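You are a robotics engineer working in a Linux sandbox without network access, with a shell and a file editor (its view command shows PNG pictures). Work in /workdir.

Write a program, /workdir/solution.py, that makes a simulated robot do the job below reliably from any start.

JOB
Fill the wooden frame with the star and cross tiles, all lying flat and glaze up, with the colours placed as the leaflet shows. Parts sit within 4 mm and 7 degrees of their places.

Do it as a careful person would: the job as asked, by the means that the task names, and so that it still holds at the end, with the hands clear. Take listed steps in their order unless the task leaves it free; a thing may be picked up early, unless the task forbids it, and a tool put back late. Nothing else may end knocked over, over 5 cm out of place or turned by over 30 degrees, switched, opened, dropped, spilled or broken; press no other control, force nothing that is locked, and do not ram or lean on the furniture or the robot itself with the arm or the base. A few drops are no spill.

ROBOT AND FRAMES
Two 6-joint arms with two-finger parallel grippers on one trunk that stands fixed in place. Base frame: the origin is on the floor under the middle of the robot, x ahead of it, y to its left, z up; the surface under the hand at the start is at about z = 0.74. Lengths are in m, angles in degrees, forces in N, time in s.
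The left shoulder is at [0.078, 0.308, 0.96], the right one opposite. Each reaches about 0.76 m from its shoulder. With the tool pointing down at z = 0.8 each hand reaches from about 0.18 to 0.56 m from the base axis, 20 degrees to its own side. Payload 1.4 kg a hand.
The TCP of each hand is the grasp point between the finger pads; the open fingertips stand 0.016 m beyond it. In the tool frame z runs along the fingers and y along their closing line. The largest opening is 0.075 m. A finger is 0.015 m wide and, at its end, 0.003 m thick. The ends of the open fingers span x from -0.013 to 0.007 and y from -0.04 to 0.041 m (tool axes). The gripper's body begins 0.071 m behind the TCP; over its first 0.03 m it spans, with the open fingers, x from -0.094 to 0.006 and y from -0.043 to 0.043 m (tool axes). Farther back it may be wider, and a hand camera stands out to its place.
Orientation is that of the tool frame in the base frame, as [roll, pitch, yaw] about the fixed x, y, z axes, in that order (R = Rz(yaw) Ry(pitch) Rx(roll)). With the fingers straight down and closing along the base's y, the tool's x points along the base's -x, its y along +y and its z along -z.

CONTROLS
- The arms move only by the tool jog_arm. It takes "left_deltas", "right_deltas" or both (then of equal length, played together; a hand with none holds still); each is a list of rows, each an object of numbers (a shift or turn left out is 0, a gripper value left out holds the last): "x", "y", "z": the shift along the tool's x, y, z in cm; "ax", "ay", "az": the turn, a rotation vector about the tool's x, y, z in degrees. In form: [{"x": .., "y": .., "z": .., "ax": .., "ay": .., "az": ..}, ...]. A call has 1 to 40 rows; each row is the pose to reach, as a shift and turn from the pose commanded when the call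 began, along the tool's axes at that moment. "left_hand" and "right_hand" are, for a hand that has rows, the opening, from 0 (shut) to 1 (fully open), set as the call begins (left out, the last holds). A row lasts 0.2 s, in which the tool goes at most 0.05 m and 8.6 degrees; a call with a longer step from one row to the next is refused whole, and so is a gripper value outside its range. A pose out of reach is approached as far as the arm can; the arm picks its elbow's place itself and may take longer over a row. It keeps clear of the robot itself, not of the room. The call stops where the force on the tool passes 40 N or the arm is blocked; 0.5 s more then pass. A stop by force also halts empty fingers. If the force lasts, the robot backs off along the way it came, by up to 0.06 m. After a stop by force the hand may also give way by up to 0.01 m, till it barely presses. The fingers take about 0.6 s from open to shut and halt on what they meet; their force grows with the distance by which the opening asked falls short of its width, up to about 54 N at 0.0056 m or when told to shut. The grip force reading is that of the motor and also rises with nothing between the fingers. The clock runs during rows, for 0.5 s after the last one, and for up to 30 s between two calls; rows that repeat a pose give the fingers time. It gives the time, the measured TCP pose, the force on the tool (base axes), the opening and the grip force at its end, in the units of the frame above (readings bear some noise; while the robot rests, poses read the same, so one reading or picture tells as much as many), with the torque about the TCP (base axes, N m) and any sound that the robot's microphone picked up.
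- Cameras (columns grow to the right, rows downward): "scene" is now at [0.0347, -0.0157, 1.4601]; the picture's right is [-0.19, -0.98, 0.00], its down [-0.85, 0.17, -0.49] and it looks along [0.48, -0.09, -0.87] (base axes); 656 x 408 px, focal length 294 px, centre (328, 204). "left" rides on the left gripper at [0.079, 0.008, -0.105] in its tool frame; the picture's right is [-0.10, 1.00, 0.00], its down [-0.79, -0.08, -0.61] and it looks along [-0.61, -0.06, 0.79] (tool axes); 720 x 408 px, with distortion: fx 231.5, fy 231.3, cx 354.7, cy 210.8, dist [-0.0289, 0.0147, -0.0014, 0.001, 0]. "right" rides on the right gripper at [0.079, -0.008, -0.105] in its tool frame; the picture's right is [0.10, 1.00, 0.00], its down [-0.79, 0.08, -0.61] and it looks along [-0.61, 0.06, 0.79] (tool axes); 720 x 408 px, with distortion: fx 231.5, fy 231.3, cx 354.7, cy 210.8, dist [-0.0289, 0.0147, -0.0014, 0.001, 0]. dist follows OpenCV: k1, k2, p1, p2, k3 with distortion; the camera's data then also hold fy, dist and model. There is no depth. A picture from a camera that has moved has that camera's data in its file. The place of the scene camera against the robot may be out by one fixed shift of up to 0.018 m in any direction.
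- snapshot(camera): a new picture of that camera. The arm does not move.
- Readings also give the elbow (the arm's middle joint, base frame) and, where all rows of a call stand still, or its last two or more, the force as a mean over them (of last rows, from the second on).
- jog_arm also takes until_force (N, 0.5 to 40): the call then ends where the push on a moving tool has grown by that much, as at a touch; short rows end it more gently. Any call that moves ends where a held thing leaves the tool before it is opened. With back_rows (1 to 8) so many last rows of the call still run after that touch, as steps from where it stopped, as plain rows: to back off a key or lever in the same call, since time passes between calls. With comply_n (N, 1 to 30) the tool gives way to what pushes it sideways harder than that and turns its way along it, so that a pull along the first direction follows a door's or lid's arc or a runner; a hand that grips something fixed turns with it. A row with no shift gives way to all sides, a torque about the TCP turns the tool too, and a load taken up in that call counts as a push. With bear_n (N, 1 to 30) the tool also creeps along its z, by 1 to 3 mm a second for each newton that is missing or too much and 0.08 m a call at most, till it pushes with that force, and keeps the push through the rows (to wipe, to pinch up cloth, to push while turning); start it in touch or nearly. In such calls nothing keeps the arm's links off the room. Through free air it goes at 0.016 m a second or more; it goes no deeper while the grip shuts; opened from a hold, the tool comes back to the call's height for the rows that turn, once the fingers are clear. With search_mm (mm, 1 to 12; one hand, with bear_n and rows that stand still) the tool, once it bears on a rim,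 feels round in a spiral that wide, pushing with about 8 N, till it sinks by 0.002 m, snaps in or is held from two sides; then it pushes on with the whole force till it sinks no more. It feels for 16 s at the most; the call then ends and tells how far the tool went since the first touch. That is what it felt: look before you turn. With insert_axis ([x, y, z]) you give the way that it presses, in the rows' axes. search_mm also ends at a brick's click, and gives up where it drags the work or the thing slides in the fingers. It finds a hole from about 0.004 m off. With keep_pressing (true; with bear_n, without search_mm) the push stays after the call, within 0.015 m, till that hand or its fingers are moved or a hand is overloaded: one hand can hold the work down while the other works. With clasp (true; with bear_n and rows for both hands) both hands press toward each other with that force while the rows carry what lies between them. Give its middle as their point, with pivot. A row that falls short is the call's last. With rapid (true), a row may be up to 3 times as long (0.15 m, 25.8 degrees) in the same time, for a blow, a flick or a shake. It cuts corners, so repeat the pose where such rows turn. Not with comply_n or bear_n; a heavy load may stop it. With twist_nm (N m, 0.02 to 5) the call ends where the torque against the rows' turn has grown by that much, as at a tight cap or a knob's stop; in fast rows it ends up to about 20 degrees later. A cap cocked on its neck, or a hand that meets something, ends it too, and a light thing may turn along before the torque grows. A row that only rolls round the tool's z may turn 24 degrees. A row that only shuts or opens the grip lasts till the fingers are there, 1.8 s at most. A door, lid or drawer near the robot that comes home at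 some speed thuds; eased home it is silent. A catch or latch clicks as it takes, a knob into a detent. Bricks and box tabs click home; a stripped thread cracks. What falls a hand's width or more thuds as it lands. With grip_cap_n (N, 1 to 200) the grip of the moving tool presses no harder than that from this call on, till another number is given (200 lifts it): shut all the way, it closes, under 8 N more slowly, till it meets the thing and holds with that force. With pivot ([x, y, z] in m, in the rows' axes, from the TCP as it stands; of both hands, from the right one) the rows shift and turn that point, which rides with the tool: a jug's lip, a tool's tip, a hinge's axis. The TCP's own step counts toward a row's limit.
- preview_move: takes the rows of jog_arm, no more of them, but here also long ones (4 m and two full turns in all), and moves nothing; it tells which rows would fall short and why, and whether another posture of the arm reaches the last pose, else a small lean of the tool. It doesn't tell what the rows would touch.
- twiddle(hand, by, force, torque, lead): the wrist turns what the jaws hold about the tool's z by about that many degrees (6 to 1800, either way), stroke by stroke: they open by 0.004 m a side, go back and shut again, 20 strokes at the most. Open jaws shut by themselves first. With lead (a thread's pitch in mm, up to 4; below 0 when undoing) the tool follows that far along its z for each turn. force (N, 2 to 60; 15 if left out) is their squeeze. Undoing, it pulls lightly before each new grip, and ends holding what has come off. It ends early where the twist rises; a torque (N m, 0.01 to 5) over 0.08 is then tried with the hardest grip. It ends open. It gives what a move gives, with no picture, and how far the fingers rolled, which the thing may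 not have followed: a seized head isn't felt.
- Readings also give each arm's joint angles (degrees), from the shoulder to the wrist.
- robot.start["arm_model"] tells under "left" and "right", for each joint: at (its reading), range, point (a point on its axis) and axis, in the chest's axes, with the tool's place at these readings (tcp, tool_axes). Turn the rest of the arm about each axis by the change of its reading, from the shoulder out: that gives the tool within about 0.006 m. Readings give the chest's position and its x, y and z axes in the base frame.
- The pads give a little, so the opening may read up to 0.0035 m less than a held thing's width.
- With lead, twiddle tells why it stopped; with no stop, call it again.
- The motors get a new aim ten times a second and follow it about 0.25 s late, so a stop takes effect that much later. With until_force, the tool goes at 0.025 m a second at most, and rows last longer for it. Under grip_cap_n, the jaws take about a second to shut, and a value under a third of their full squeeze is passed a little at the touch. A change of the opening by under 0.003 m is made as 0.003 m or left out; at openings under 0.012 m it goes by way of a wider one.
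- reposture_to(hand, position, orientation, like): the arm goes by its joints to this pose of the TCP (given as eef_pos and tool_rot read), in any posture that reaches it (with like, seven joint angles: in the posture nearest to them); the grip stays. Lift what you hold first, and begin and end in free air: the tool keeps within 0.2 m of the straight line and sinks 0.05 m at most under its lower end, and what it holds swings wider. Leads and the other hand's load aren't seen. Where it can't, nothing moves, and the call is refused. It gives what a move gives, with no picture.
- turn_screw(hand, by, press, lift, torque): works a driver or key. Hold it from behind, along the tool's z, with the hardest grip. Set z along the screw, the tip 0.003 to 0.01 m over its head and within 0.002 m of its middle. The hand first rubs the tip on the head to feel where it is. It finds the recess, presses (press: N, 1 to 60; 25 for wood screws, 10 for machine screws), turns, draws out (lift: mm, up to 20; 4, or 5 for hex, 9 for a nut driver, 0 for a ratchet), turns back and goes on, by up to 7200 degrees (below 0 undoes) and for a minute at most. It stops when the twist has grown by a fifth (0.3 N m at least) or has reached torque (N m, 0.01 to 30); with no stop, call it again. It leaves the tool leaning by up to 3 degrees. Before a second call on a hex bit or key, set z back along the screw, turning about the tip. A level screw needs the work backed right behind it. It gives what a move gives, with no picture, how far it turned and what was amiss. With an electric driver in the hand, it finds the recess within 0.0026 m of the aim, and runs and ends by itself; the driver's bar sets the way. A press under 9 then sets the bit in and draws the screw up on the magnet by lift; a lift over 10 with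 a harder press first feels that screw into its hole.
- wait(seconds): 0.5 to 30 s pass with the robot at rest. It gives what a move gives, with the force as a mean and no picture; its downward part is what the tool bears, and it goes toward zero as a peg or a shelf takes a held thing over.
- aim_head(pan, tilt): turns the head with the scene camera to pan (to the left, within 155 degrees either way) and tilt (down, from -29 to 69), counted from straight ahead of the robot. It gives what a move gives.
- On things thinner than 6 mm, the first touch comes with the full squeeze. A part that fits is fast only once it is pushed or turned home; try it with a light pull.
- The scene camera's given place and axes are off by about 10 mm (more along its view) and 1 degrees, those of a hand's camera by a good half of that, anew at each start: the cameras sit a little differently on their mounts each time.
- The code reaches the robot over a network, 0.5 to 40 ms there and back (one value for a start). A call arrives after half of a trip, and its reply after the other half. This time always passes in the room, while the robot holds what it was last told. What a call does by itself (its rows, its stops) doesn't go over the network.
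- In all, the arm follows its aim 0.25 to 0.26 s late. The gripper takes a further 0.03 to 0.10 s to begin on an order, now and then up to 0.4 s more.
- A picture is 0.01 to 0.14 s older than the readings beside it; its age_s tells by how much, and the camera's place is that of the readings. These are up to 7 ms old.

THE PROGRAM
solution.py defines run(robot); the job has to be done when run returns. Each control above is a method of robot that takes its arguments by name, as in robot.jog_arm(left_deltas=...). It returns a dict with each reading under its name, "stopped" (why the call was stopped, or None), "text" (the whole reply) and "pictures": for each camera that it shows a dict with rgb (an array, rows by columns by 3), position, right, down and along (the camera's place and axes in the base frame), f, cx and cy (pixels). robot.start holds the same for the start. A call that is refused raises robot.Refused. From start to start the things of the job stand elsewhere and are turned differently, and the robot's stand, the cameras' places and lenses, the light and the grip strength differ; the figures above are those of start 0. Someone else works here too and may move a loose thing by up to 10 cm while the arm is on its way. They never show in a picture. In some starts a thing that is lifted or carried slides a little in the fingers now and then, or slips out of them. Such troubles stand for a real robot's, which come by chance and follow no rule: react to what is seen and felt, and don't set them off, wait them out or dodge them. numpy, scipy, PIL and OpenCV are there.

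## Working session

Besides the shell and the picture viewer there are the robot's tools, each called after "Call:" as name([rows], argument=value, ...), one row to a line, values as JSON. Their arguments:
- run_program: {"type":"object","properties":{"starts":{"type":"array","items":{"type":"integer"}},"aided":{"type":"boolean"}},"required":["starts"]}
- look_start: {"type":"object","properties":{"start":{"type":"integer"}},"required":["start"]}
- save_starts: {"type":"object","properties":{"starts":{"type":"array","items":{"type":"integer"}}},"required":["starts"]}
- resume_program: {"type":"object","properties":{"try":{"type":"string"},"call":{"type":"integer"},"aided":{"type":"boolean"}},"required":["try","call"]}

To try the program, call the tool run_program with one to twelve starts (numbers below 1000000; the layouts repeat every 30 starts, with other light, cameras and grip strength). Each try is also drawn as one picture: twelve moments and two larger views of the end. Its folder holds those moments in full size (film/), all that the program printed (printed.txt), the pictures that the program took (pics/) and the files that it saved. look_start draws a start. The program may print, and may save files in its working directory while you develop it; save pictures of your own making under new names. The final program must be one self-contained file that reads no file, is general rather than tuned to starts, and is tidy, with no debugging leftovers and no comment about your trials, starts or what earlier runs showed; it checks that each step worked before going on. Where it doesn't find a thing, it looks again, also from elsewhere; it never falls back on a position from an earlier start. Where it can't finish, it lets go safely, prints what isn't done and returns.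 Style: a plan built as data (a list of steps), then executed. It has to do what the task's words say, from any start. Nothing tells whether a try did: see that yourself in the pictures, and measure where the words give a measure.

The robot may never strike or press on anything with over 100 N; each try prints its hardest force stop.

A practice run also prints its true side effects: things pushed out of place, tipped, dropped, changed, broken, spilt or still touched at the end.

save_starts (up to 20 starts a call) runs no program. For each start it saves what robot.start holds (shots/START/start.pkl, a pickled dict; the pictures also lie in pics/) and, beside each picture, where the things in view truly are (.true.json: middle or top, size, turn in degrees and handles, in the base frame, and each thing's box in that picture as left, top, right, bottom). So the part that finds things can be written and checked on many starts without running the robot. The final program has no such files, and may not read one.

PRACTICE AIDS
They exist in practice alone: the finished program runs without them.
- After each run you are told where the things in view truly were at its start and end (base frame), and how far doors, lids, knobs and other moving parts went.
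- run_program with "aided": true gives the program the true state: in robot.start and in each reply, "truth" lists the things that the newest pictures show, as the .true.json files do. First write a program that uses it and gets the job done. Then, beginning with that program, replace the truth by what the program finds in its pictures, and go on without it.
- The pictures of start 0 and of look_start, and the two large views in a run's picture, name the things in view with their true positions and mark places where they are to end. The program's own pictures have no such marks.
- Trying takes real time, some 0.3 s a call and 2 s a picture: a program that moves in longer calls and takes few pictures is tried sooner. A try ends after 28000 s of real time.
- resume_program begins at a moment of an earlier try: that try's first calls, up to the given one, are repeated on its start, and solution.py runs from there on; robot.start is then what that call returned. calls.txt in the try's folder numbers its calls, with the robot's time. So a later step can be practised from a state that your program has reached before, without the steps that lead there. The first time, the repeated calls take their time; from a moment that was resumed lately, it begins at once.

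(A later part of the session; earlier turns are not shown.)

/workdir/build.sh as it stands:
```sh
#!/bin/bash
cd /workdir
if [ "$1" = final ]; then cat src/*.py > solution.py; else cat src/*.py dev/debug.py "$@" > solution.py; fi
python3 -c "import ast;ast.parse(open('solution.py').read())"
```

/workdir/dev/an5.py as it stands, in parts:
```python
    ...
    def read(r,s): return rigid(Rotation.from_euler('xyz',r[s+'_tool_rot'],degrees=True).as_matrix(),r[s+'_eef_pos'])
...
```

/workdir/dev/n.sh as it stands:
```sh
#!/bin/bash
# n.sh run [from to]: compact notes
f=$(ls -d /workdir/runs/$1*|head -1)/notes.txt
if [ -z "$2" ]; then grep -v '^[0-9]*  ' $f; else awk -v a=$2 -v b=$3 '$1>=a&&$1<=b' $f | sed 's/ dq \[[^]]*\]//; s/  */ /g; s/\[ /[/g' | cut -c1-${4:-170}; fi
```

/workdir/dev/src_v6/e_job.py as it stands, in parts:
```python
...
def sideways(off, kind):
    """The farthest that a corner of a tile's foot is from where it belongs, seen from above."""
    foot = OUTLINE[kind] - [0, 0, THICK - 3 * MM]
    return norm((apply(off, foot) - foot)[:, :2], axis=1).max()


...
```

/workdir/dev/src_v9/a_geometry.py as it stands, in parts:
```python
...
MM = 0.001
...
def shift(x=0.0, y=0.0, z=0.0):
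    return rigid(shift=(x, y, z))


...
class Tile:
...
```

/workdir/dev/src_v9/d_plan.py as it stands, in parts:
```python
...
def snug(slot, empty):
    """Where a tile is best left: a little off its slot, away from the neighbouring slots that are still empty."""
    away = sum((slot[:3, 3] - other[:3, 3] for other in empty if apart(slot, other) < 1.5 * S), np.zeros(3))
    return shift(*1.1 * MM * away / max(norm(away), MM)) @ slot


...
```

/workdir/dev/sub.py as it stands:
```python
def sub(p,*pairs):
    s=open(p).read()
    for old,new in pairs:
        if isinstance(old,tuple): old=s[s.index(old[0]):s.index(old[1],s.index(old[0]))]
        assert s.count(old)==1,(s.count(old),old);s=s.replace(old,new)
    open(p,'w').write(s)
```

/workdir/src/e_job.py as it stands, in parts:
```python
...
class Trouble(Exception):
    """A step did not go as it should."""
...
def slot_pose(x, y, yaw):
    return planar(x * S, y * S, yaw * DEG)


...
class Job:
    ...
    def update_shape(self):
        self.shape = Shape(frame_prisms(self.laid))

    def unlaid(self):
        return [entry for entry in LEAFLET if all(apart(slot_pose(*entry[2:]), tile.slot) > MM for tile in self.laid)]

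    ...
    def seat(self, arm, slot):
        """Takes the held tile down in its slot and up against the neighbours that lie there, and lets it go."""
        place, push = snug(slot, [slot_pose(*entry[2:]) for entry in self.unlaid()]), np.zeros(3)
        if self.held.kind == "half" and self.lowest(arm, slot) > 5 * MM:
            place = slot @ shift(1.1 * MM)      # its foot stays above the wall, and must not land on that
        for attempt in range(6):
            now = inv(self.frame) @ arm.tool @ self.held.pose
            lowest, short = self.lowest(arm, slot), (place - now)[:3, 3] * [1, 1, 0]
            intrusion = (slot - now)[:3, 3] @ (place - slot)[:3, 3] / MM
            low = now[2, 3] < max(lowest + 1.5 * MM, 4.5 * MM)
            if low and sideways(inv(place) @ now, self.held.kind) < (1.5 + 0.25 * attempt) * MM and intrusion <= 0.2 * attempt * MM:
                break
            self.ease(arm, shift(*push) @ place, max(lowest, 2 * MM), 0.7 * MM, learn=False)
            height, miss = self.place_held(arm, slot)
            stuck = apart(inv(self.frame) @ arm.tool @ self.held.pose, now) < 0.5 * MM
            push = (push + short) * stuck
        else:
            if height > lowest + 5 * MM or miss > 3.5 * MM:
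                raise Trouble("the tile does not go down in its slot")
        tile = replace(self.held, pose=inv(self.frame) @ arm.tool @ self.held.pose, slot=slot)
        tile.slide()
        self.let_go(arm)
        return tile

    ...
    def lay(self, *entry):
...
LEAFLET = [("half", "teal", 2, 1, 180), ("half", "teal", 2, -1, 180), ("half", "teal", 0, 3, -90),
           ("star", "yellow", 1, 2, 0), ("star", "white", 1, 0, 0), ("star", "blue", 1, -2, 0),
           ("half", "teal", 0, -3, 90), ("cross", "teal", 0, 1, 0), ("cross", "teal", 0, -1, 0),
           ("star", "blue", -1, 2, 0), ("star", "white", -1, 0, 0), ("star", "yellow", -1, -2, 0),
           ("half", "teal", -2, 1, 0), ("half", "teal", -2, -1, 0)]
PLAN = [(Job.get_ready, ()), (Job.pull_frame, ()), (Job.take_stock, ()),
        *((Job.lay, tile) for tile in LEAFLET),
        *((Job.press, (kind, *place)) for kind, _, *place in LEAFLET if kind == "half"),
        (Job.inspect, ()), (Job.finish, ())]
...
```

```bash
cd /workdir && dev/n.sh 026_start16 360 385 160 | grep -v " move " | head -30; grep -c . runs/026_start16/calls.txt; sed -n '372,382p' runs/026_start16/calls.txt; dev/n.sh 025_start0 84 100 160 | grep -v " move " | head -20; grep -n "check\|CHECK" runs/026_start16/notes.txt | head -14 | cut -c1-90
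```

```text
361 spot 6 ct(574 322 760.0 34.1) ht(480 -314 763.2 -168.3) ht(479 -402 767.1 177.0) sy(470 349 758.6 39.7) sw(491 259 762.2 21.0) sb(402 239 762.2 14.0)
361 GRAB left cross teal (574 322 760.0 34.1) tilt 15 w 45 op 65 cost 0.3
363 tile (574 322 760.4 34.4) sc 0.68 seen 1.00 OFF [0.2 0.6 8.5 -0.1 0.2 0.1]
365 tile (574 322 759.9 34.5) sc 0.67 seen 1.00 OFF [-1.7 1.3 -0.1 -0.2 0.9 -0.3]
367 tile (574 323 760.5 34.8) sc 0.68 seen 1.00 OFF [0.3 -0.5 -0.2 -0.6 0.5 -0.3]
369 held [-1.0 0.8 0.6 0.7 -0.2 -0.4] sc 0.65 seen 0.82 op 43.2 
370 INJECT drop cross teal 0.57 (441 125 825.6 145.6)
377 LOOK 434 111 missing {('cross', 'teal'): 1}
379 frame (350 5 775.0 -7.4) b(5 -9) sc 0.71 seen 0.84 
381 frame (350 5 775.0 -6.6) b(3 -7) sc 0.77 seen 0.48 
383 frame (350 5 775.0 -6.1) b(3 -7) sc 0.78 seen 0.69 
383 TRIANGULATE cross teal 0.00 (67 118 0.0 0.0) lean 0
385 frame (350 5 775.0 -6.7) b(2 -8) sc 0.74 seen 0.79 
385 spot 5 sw(482 260 765.6 21.5) sb(399 240 763.3 14.6) ht(480 -314 763.2 -168.3) ht(479 -402 767.1 177.0) sy(470 349 758.6 39.7)
385 LOOK 435 331 missing {('cross', 'teal'): 1}
1275
372 580.5 s jog_arm
373 582.3 s jog_arm
374 583.8 s jog_arm
375 585.3 s jog_arm
376 586.8 s jog_arm
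377 588.3 s jog_arm
378 590.9 s jog_arm
379 590.9 s snapshot
380 594.7 s jog_arm
381 594.7 s snapshot
382 600.0 s jog_arm
84 INJECT half (64 32 0.0 180.0) [-4.6 0.6 0.0 0.0 0.0 4.0]
86 held [0.2 1.3 -0.2 -1.7 -0.5 0.6] sc 0.68 seen 0.72 op 29.6 
86 frame (356 -54 775.0 -7.9) b(-1 -8) sc 0.83 seen 0.49 OFF [-2.6 3.9 33.8 0.7 -1.3 5.1] miss 7.3 T[-2.5 5.8 36.5 1.0]
88 held [0.1 1.4 -0.2 -1.6 -0.6 0.4] sc 0.71 seen 0.71 op 29.6 
88 frame (356 -54 775.0 -8.0) b(-1 -9) sc 0.80 seen 0.48 OFF [-2.5 0.4 20.8 0.4 -0.3 4.3] miss 4.8 T[-2.0 1.8 22.5 2.0]
90 held [0.4 1.2 -0.2 -1.5 -0.5 1.0] sc 0.68 seen 0.72 op 29.6 
90 frame (356 -54 775.0 -8.1) b(-2 -8) sc 0.82 seen 0.47 OFF [-3.7 -0.8 18.8 0.4 0.2 4.5] miss 6.2 T[-3.8 0.5 20.5 2.0]
94 frame (356 -54 775.0 -8.2) b(-2 -7) sc 0.76 seen 0.62 
94 MEASURE half (64 32 0.0 180.0) none T[4.4 -7.4 2.5 90.0] sc 0.39 0.42
96 frame (356 -54 775.0 -8.7) b(-3 -7) sc 0.67 seen 0.69 
96 MEASURE half (64 32 0.0 180.0) none T[4.4 -7.4 2.5 90.0] sc 0.29 0.30
98 frame (356 -54 775.0 -8.1) b(-3 -7) sc 0.75 seen 0.63 
98 MEASURE half (64 32 0.0 180.0) none T[4.4 -7.4 2.5 90.0] sc 0.51 0.49
100 frame (356 -54 775.0 -7.8) b(-2 -7) sc 0.70 seen 0.69 
100 MEASURE half (64 32 0.0 180.0) none T[4.4 -7.4 2.5 90.0] sc 0.17 0.37
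52:95  check star (32 64 0.0 0.0) False -0.32n -0.30n -0.31n [0.0 0.0 0.0]  T[-44.0 253.9 
60:107  check star (-32 -64 0.0 0.0) False -0.33n -0.36n -0.38n [0.0 0.0 0.0]  T[ 20.2 382
108:158  check half (64 32 0.0 180.0) True 0.30 [ 0.1 -0.3 -0.5]  T[ 0.0 -1.9 -0.5  0.0] 
141:191  check half (64 -32 0.0 180.0) True 0.28 [ 0.6  1.2 -0.5]  T[ 0.6  0.8 -0.5  0.0] 
172:218  check half (0 96 0.0 -90.0) True 0.16 [ 0.3 -2.0 -1.0]  T[-0.2 -2.6 -0.5  0.0] 
198:243  check star (32 64 0.0 0.0) True 0.41 [-1.3 -0.0  0.0]  T[-1.8  0.3 -0.5  0.0] 
221:264  check star (32 0 0.0 0.0) True 0.47 [ 0.5  0.6 -0.5]  T[ 0.1  1.1 -0.5  0.0] 
255:293  check star (32 -64 0.0 -45.0) True 0.17 [-0.0  1.3 -0.3]  T[-0.4  1.9 -0.5  0.0] 
293:328 CHECK half (0 -96 0.0 90.0) True 0.05 0.11 [ 1.3 -1.9 -1.0]  T[ 2.5 -0.2 -0.5  0.0
325:357  check cross (0 32 0.0 180.0) True 0.29 [ 1.6 -0.3 -1.5]  T[ 2.2 -1.0 -0.5  0.0] 
368:421  check cross (0 -32 0.0 0.0) False -0.32n -0.19n -0.30n [0.0 0.0 0.0]  T[-2.2 65.2
390:449  check cross (0 -32 0.0 0.0) False -0.30n -0.22n -0.13n [0.0 0.0 0.0]  T[-2.2 65.2
481:569  check cross (0 -32 0.0 0.0) False -0.30n -0.17n -0.31n [0.0 0.0 0.0]  T[-2.2 65.2
503:599  check cross (0 -32 0.0 0.0) False -0.21n -0.31n -0.21n [0.0 0.0 0.0]  T[-2.2 65.2
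```

```bash
cd /workdir && cat > dev/x10.py <<'E'

# ---- test of righting from a moment with some tiles laid
ATTEMPTS=7
LAID,HINT=8,(0.434,0.111)
def assume(s):
    s.laid=[Tile(k,c,slot_pose(*p),slot_pose(*p)) for k,c,*p in LEAFLET[:LAID]];s.update_shape()
def placed(s): s.placed=s.frame
def again(s,*entry):
    if not s.setbacks: s.hints=[np.array(HINT)];raise Trouble('test')
    s.lay(*entry)
PLAN[:]=[(assume,()),(Job.get_ready,()),(placed,()),(again,LEAFLET[LAID]),(Job.finish,())]
E
./build.sh dev/x10.py
```

```text
(no output)
```

Call:
resume_program(try="026_start16", call=377, aided=true)

```text
start 16: the program ran to its end; ended at 1268 s after 249 calls; force stops 0; side effects: none; picture: runs/040_start16/film.png
truly, at the start (base frame, m): tile frame middle [0.493, 0.021, 0.757], turned -76.0 degrees; blue star tile middle [0.406, 0.234, 0.754], turned -78.0 degrees; yellow star tile middle [0.47, 0.338, 0.754], turned -52.0 degrees; cross tile middle [0.574, 0.313, 0.754], turned -58.0 degrees; yellow star tile middle [0.387, 0.32, 0.754], turned -39.0 degrees; white star tile middle [0.489, 0.252, 0.754], turned -26.0 degrees; white star tile middle [0.451, 0.425, 0.754], turned -65.0 degrees; blue star tile middle [0.368, 0.407, 0.754], turned -13.0 degrees; half cross tile middle [0.394, -0.22, 0.754], turned -84.0 degrees; cross tile middle [0.558, -0.261, 0.754], turned -99.0 degrees; half cross tile middle [0.396, -0.4, 0.754], turned -97.0 degrees; half cross tile middle [0.395, -0.306, 0.754], turned -19.0 degrees; half cross tile middle [0.448, -0.396, 0.754], turned 86.0 degrees; half cross tile middle [0.457, -0.311, 0.754], turned 101.0 degrees; half cross tile middle [0.46, -0.227, 0.754], turned 176.0 degrees; yellow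 t-shirt middle [0.351, -0.609, 0.773], its own corners (two of the hem, then the upper outer ends) [[0.287, -0.604, 0.741], [0.325, -0.614, 0.741], [0.376, -0.702, 0.741], [0.301, -0.53, 0.741]], the middle of its top edge [0.448, -0.625, 0.741], 22% lying open
truly, at the end (base frame, m): tile frame middle [0.349, 0.004, 0.757], turned -99.0 degrees; blue star tile middle [0.406, 0.234, 0.754], turned -78.0 degrees; yellow star tile middle [0.47, 0.338, 0.754], turned -52.0 degrees; cross tile middle [0.345, -0.027, 0.766], turned 170.0 degrees; yellow star tile middle [0.39, 0.063, 0.766], turned -54.0 degrees; white star tile middle [0.489, 0.252, 0.754], turned -26.0 degrees; white star tile middle [0.381, -0.001, 0.766], turned -99.0 degrees; blue star tile middle [0.372, -0.063, 0.766], turned -99.0 degrees; half cross tile middle [0.392, -0.034, 0.766], turned 81.0 degrees; cross tile middle [0.352, 0.037, 0.766], turned -11.0 degrees; half cross tile middle [0.337, -0.073, 0.766], turned -12.0 degrees; half cross tile middle [0.402, 0.029, 0.766], turned 81.0 degrees; half cross tile middle [0.448, -0.396, 0.754], turned 86.0 degrees; half cross tile middle [0.457, -0.311, 0.754], turned 101.0 degrees; half cross tile middle [0.359, 0.084, 0.766], turned 171.0 degrees; yellow t-shirt middle [0.351, -0.609, 0.773], its own corners (two of the hem, then the upper outer ends) [[0.287, -0.604, 0.741], [0.325, -0.614, 0.741], [0.376, -0.702, 0.741], [0.301, -0.53, 0.741]], the middle of its top edge [0.448, -0.625, 0.741], 22% lying open
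Setback in again('cross', 'teal', 0, -1, 0): test
Setback in again('cross', 'teal', 0, -1, 0): a tile had fallen over, and has been turned
Setback in again('cross', 'teal', 0, -1, 0): a tile had fallen over, and has been turned
```

```bash
cd /workdir && sed -i 's/^LAID,HINT=.*/LAID,HINT=0,(0.41,-0.03)/' dev/x10.py && ./build.sh dev/x10.py && tail -9 solution.py | cut -c1-120 && sed -n '92,96p' runs/025_start0/calls.txt
```

```text
ATTEMPTS=7
LAID,HINT=0,(0.41,-0.03)
def assume(s):
    s.laid=[Tile(k,c,slot_pose(*p),slot_pose(*p)) for k,c,*p in LEAFLET[:LAID]];s.update_shape()
def placed(s): s.placed=s.frame
def again(s,*entry):
    if not s.setbacks: s.hints=[np.array(HINT)];raise Trouble('test')
    s.lay(*entry)
PLAN[:]=[(assume,()),(Job.get_ready,()),(placed,()),(again,LEAFLET[LAID]),(Job.finish,())]
92 135.4 s jog_arm
93 136.9 s jog_arm
94 137.0 s snapshot
95 140.7 s jog_arm
96 140.8 s snapshot
```

Call:
resume_program(try="025_start0", call=94, aided=true)

```text
start 0: the program ran to its end; ended at 1069 s after 258 calls; force stops 0; side effects: none; picture: runs/041_start0/film.png
truly, at the start (base frame, m): tile frame middle [0.462, -0.073, 0.757], turned -75.0 degrees; blue star tile middle [0.384, 0.134, 0.754], turned -91.0 degrees; yellow star tile middle [0.47, 0.22, 0.754], turned -65.0 degrees; cross tile middle [0.565, 0.172, 0.754], turned -71.0 degrees; yellow star tile middle [0.385, 0.222, 0.754], turned -52.0 degrees; white star tile middle [0.469, 0.132, 0.754], turned -39.0 degrees; white star tile middle [0.472, 0.309, 0.754], turned -78.0 degrees; blue star tile middle [0.387, 0.31, 0.754], turned -26.0 degrees; half cross tile middle [0.396, -0.322, 0.754], turned -83.0 degrees; cross tile middle [0.562, -0.359, 0.754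], turned -98.0 degrees; half cross tile middle [0.404, -0.502, 0.754], turned -96.0 degrees; half cross tile middle [0.399, -0.408, 0.754], turned -18.0 degrees; half cross tile middle [0.455, -0.497, 0.754], turned 87.0 degrees; half cross tile middle [0.461, -0.412, 0.754], turned 102.0 degrees; half cross tile middle [0.462, -0.327, 0.754], turned 177.0 degrees; right tile tray middle [0.522, -0.407, 0.747], turned -88.0 degrees
truly, at the end (base frame, m): tile frame middle [0.36, -0.054, 0.757], turned -98.0 degrees; blue star tile middle [0.384, 0.134, 0.754], turned -91.0 degrees; yellow star tile middle [0.47, 0.22, 0.754], turned -65.0 degrees; cross tile middle [0.565, 0.172, 0.754], turned -71.0 degrees; yellow star tile middle [0.385, 0.222, 0.754], turned -52.0 degrees; white star tile middle [0.469, 0.132, 0.754], turned -39.0 degrees; white star tile middle [0.472, 0.309, 0.754], turned -78.0 degrees; blue star tile middle [0.387, 0.31, 0.754], turned -26.0 degrees; half cross tile middle [0.411, -0.03, 0.766], turned 83.0 degrees; cross tile middle [0.562, -0.359, 0.754], turned -98.0 degrees; half cross tile middle [0.404, -0.502, 0.754], turned -96.0 degrees; half cross tile middle [0.248, -0.234, 0.748], turned 100.0 degrees; half cross tile middle [0.455, -0.497, 0.754], turned 87.0 degrees; half cross tile middle [0.461, -0.412, 0.754], turned 102.0 degrees; half cross tile middle [0.462, -0.327, 0.754], turned 177.0 degrees; yellow t-shirt middle [0.351, -0.709, 0.773], its own corners (two of the hem, then the upper outer ends) [[0.287, -0.704, 0.741], [0.325, -0.714, 0.741], [0.376, -0.802, 0.741], [0.301, -0.63, 0.741]], the middle of its top edge [0.448, -0.725, 0.741], 22% lying open
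Setback in again('half', 'teal', 2, 1, 180): test
Setback in again('half', 'teal', 2, 1, 180): a tile had fallen over, and has been turned
Setback in again('half', 'teal', 2, 1, 180): the tile does not go down in its slot
```

```bash
cd /workdir && n=$(grep "does not go down" runs/041_start0/notes.txt | head -1 | cut -d' ' -f1); dev/n.sh 041_start0 $((n-22)) $((n+1)) 190 | grep -v " held " | sed 's/ bias.*//; s/frame ([^)]*) b([^)]*)//'; echo; n=$(grep "does not go down" runs/037_start101/notes.txt | head -1 | cut -d' ' -f1); dev/n.sh 037_start101 $((n-20)) $((n+1)) 190 | grep -v " held " | sed 's/ bias.*//; s/frame ([^)]*) b([^)]*)//'
```

```text
200 INSERT (64 32 0.0 180.0) aside [-1.0 -0.0] q [41 53 74 50 88 -41]
202  sc 0.82 seen 0.47 OFF [3.9 1.5 30.5 0.2 -0.4 2.0] miss 5.3 T[5.0 2.8 33.5 1.0]
203 move r 8 want [-0.1 1.1 -0.4 -1.1 0.2 1.8] err [-0.1 0.1 0.1 0.0 0.1 0.1] rtz [-1.1 -1.3 -1.1]
204  sc 0.82 seen 0.46 OFF [2.7 0.1 23.2 0.3 -0.0 -0.1] miss 2.8 T[3.1 1.5 25.5 1.0]
205 move r 3 want [0.0 0.4 0.0 -0.5 0.3 -0.1] err [0.2 0.0 0.1 0.2 0.1 0.0] rtz [-1.5 1.2 -0.4]
206  sc 0.81 seen 0.47 OFF [1.4 0.9 19.8 0.6 -0.0 0.0] miss 1.8 T[2.0 2.4 22.5 2.0]
207 move r 3 want [0.0 1.7 0.0 -1.4 -0.1 0.1] err [-0.1 -0.5 0.3 -0.4 -0.4 0.0] rtz [1.7 0.5 2.2]
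208  sc 0.83 seen 0.47 OFF [-0.4 -2.2 9.3 0.1 0.3 0.3] miss 2.2 T[0.4 -0.9 11.5 1.0]
208 SEAT lowest 1.3 snug [-1.1 0.0]
209 move r 3 want [0.0 1.0 0.0 -0.5 0.6 0.3] err [0.0 -0.7 0.1 -0.3 -0.3 0.1] rtz [2.7 1.2 4.3]
210  sc 0.83 seen 0.47 OFF [-2.0 -3.8 6.6 0.6 0.7 0.3] miss 4.4 T[-1.3 -3.1 9.5 1.0]
211 move r 3 want [-0.6 0.5 0.0 0.3 -1.0 -0.2] err [0.1 -0.5 0.0 -0.2 -0.5 -0.1] rtz [2.7 2.3 3.7]
212  sc 0.82 seen 0.47 OFF [-2.3 -3.6 6.1 -0.2 -0.3 0.2] miss 4.4 T[-1.4 -2.2 8.5 0.0]
213 move r 3 want [-0.3 -1.3 3.4 -2.2 0.4 -0.1] err [-0.1 -0.6 -0.4 -0.5 -0.3 -0.3] rtz [6.4 0.1 5.4]
214  sc 0.81 seen 0.47 OFF [-4.0 -0.4 7.0 -1.0 0.8 0.2] miss 4.4 T[-3.8 0.5 9.5 2.0]
215 move r 3 want [0.0 0.6 0.0 0.1 -0.5 0.3] err [0.1 -0.7 0.4 -0.4 0.2 -0.0] rtz [1.2 -0.1 3.6]
216  sc 0.82 seen 0.47 OFF [-4.2 -0.4 6.8 -1.0 1.1 0.3] miss 4.6 T[-3.8 0.5 9.5 2.0]
217 move r 3 want [0.0 0.5 0.0 0.7 -1.1 0.4] err [-0.0 -0.6 0.1 -0.6 0.9 -0.3] rtz [4.2 -3.3 4.1]
218  sc 0.82 seen 0.47 OFF [-4.2 -0.3 6.8 -1.2 1.0 -0.0] miss 4.5 T[-3.8 0.5 9.5 2.0]
219 move r 3 want [0.7 0.6 0.0 1.1 0.1 0.7] err [-0.3 -0.7 0.1 -1.0 0.2 -0.5] rtz [6.3 -3.5 4.5]
220  sc 0.82 seen 0.47 OFF [-4.1 -0.1 6.8 -1.3 1.1 -0.5] miss 4.7 T[-3.8 0.5 9.5 2.0]
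220 TROUBLE in seat the tile does not go down in its slot sc 0.82
221 move r 8 want [0.0 0.0 0.0 0.0 0.0 0.0] err [-0.2 -0.0 -0.0 -0.0 -0.1 -0.0] rtz [0.2 -1.1 0.1]

142 INSERT (64 -32 0.0 180.0) aside [-1.0 -0.0] q [37 45 88 46 90 -44]
145  sc 0.76 seen 0.64 OFF [0.5 1.6 39.2 0.3 -0.5 0.5] miss 2.0 T[1.4 2.0 40.5 1.0]
146 move r 8 want [0.3 1.1 1.8 -3.4 0.2 0.8] err [-0.0 0.4 -0.7 0.4 -0.1 0.1] rtz [1.2 0.3 -0.0]
147  sc 0.76 seen 0.59 OFF [0.8 -0.3 24.3 0.1 -0.3 0.1] miss 0.9 T[1.7 0.0 25.5 1.0]
148 move r 3 want [0.0 2.5 0.0 -1.6 0.0 0.1] err [-0.0 -0.3 -0.1 -0.3 -0.0 0.2] rtz [2.8 0.0 2.0]
149  sc 0.75 seen 0.57 OFF [-0.5 -1.6 9.0 0.1 -0.3 -0.3] miss 1.8 T[-0.1 -1.3 10.5 1.0]
149 SEAT lowest 1.3 snug [-1.1 0.0]
150 move r 3 want [0.0 0.9 0.0 -0.5 0.4 -0.3] err [0.1 -0.7 -0.0 -0.3 -0.1 0.3] rtz [3.6 0.8 4.5]
151  sc 0.74 seen 0.61 OFF [-2.2 -3.1 8.0 0.0 0.1 -0.3] miss 3.9 T[-1.9 -2.6 8.5 1.0]
152 move r 3 want [0.0 0.8 0.0 0.1 0.4 -0.3] err [0.1 -0.7 -0.1 0.2 -0.2 -0.1] rtz [2.2 0.9 5.0]
153  sc 0.73 seen 0.58 OFF [-2.0 -2.9 8.0 0.3 0.1 0.2] miss 3.5 T[-1.9 -2.6 9.5 1.0]
154 move r 3 want [-0.5 -0.7 2.6 -1.9 -0.3 -0.2] err [0.3 -0.6 -0.5 -0.1 -0.0 -0.1] rtz [6.3 2.0 6.0]
155  sc 0.75 seen 0.57 OFF [-1.9 -2.3 8.5 -0.7 0.9 0.5] miss 3.5 T[-0.9 -2.4 9.5 2.0]
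156 move r 3 want [0.0 0.8 0.0 -0.1 0.3 0.5] err [0.1 -0.7 0.0 -0.1 0.0 0.1] rtz [2.6 0.7 4.4]
157  sc 0.76 seen 0.61 OFF [-2.1 -2.3 8.6 -0.7 1.1 -0.2] miss 3.5 T[-1.9 -2.6 9.5 2.0]
158 move r 3 want [0.0 0.9 0.0 0.4 0.5 -0.2] err [0.0 -0.8 -0.0 -0.4 -0.4 0.1] rtz [4.5 1.4 5.3]
159  sc 0.76 seen 0.62 OFF [-2.1 -1.9 8.5 -0.8 1.1 -0.2] miss 3.3 T[-2.1 -1.6 9.5 2.0]
160 move r 3 want [0.0 0.9 0.0 0.9 0.7 -0.3] err [0.1 -0.8 -0.0 -0.6 -0.2 0.1] rtz [5.3 1.0 5.1]
161  sc 0.76 seen 0.61 OFF [-2.5 -0.1 8.4 -0.5 1.3 0.1] miss 2.9 T[-2.4 0.4 8.5 2.0]
161 TROUBLE in seat the tile does not go down in its slot sc 0.76
162 move r 8 want [0.0 0.0 0.0 0.0 0.0 0.0] err [0.1 -0.0 -0.1 -0.1 0.1 0.1] rtz [1.0 0.3 0.6]
```

```bash
cd /workdir && python3 - <<'E'
exec(open('dev/sub.py').read())
sub('src/e_job.py',
(('''        place, push = snug(slot,''','''            if low and sideways('''),
'''        best, push = snug(slot, [slot_pose(*entry[2:]) for entry in self.unlaid()]), np.zeros(3)
        for attempt in range(7):
            now, lowest = inv(self.frame) @ arm.tool @ self.held.pose, self.lowest(arm, slot)
            place, low = best, now[2, 3] < max(lowest + 1.5 * MM, 4.5 * MM)
            if self.held.kind == "half" and (lowest > 5 * MM or not low):
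                place = slot @ shift(1.1 * MM if lowest > 5 * MM else 2.5 * MM)     # its foot must not land on the wall
            short = (place - now)[:3, 3] * [1, 1, 0]
            intrusion = (slot - now)[:3, 3] @ (place - slot)[:3, 3] / MM
'''))
E
grep -n "def seat" -A26 src/e_job.py; cat dev/sub.py
```

```text
540:    def seat(self, arm, slot):
541-        """Takes the held tile down in its slot and up against the neighbours that lie there, and lets it go."""
542-        best, push = snug(slot, [slot_pose(*entry[2:]) for entry in self.unlaid()]), np.zeros(3)
543-        for attempt in range(7):
544-            now, lowest = inv(self.frame) @ arm.tool @ self.held.pose, self.lowest(arm, slot)
545-            place, low = best, now[2, 3] < max(lowest + 1.5 * MM, 4.5 * MM)
546-            if self.held.kind == "half" and (lowest > 5 * MM or not low):
547-                place = slot @ shift(1.1 * MM if lowest > 5 * MM else 2.5 * MM)     # its foot must not land on the wall
548-            short = (place - now)[:3, 3] * [1, 1, 0]
549-            intrusion = (slot - now)[:3, 3] @ (place - slot)[:3, 3] / MM
550-            if low and sideways(inv(place) @ now, self.held.kind) < (1.5 + 0.25 * attempt) * MM and intrusion <= 0.2 * attempt * MM:
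551-                break
552-            self.ease(arm, shift(*push) @ place, max(lowest, 2 * MM), 0.7 * MM, learn=False)
553-            height, miss = self.place_held(arm, slot)
554-            stuck = apart(inv(self.frame) @ arm.tool @ self.held.pose, now) < 0.5 * MM
555-            push = (push + short) * stuck
556-        else:
557-            if height > lowest + 5 * MM or miss > 3.5 * MM:
558-                raise Trouble("the tile does not go down in its slot")
559-        tile = replace(self.held, pose=inv(self.frame) @ arm.tool @ self.held.pose, slot=slot)
560-        tile.slide()
561-        self.let_go(arm)
562-        return tile
563-
564-    def check(self, tile, views, enough=0.12):
565-        """Whether the pictures show a tile flat in its slot; only then does it count as laid."""
566-        self.laid = [other for other in self.laid if other is not tile]
def sub(p,*pairs):
    s=open(p).read()
    for old,new in pairs:
        if isinstance(old,tuple): old=s[s.index(old[0]):s.index(old[1],s.index(old[0]))]
        assert s.count(old)==1,(s.count(old),old);s=s.replace(old,new)
    open(p,'w').write(s)
```

```bash
cd /workdir && sed -i 's/if height > lowest + 5 \* MM or miss/if height > lowest + 4 * MM or miss/' src/e_job.py && rm -rf dev/src_v10 && cp -r src dev/src_v10 && ./build.sh
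```

```text
(no output)
```

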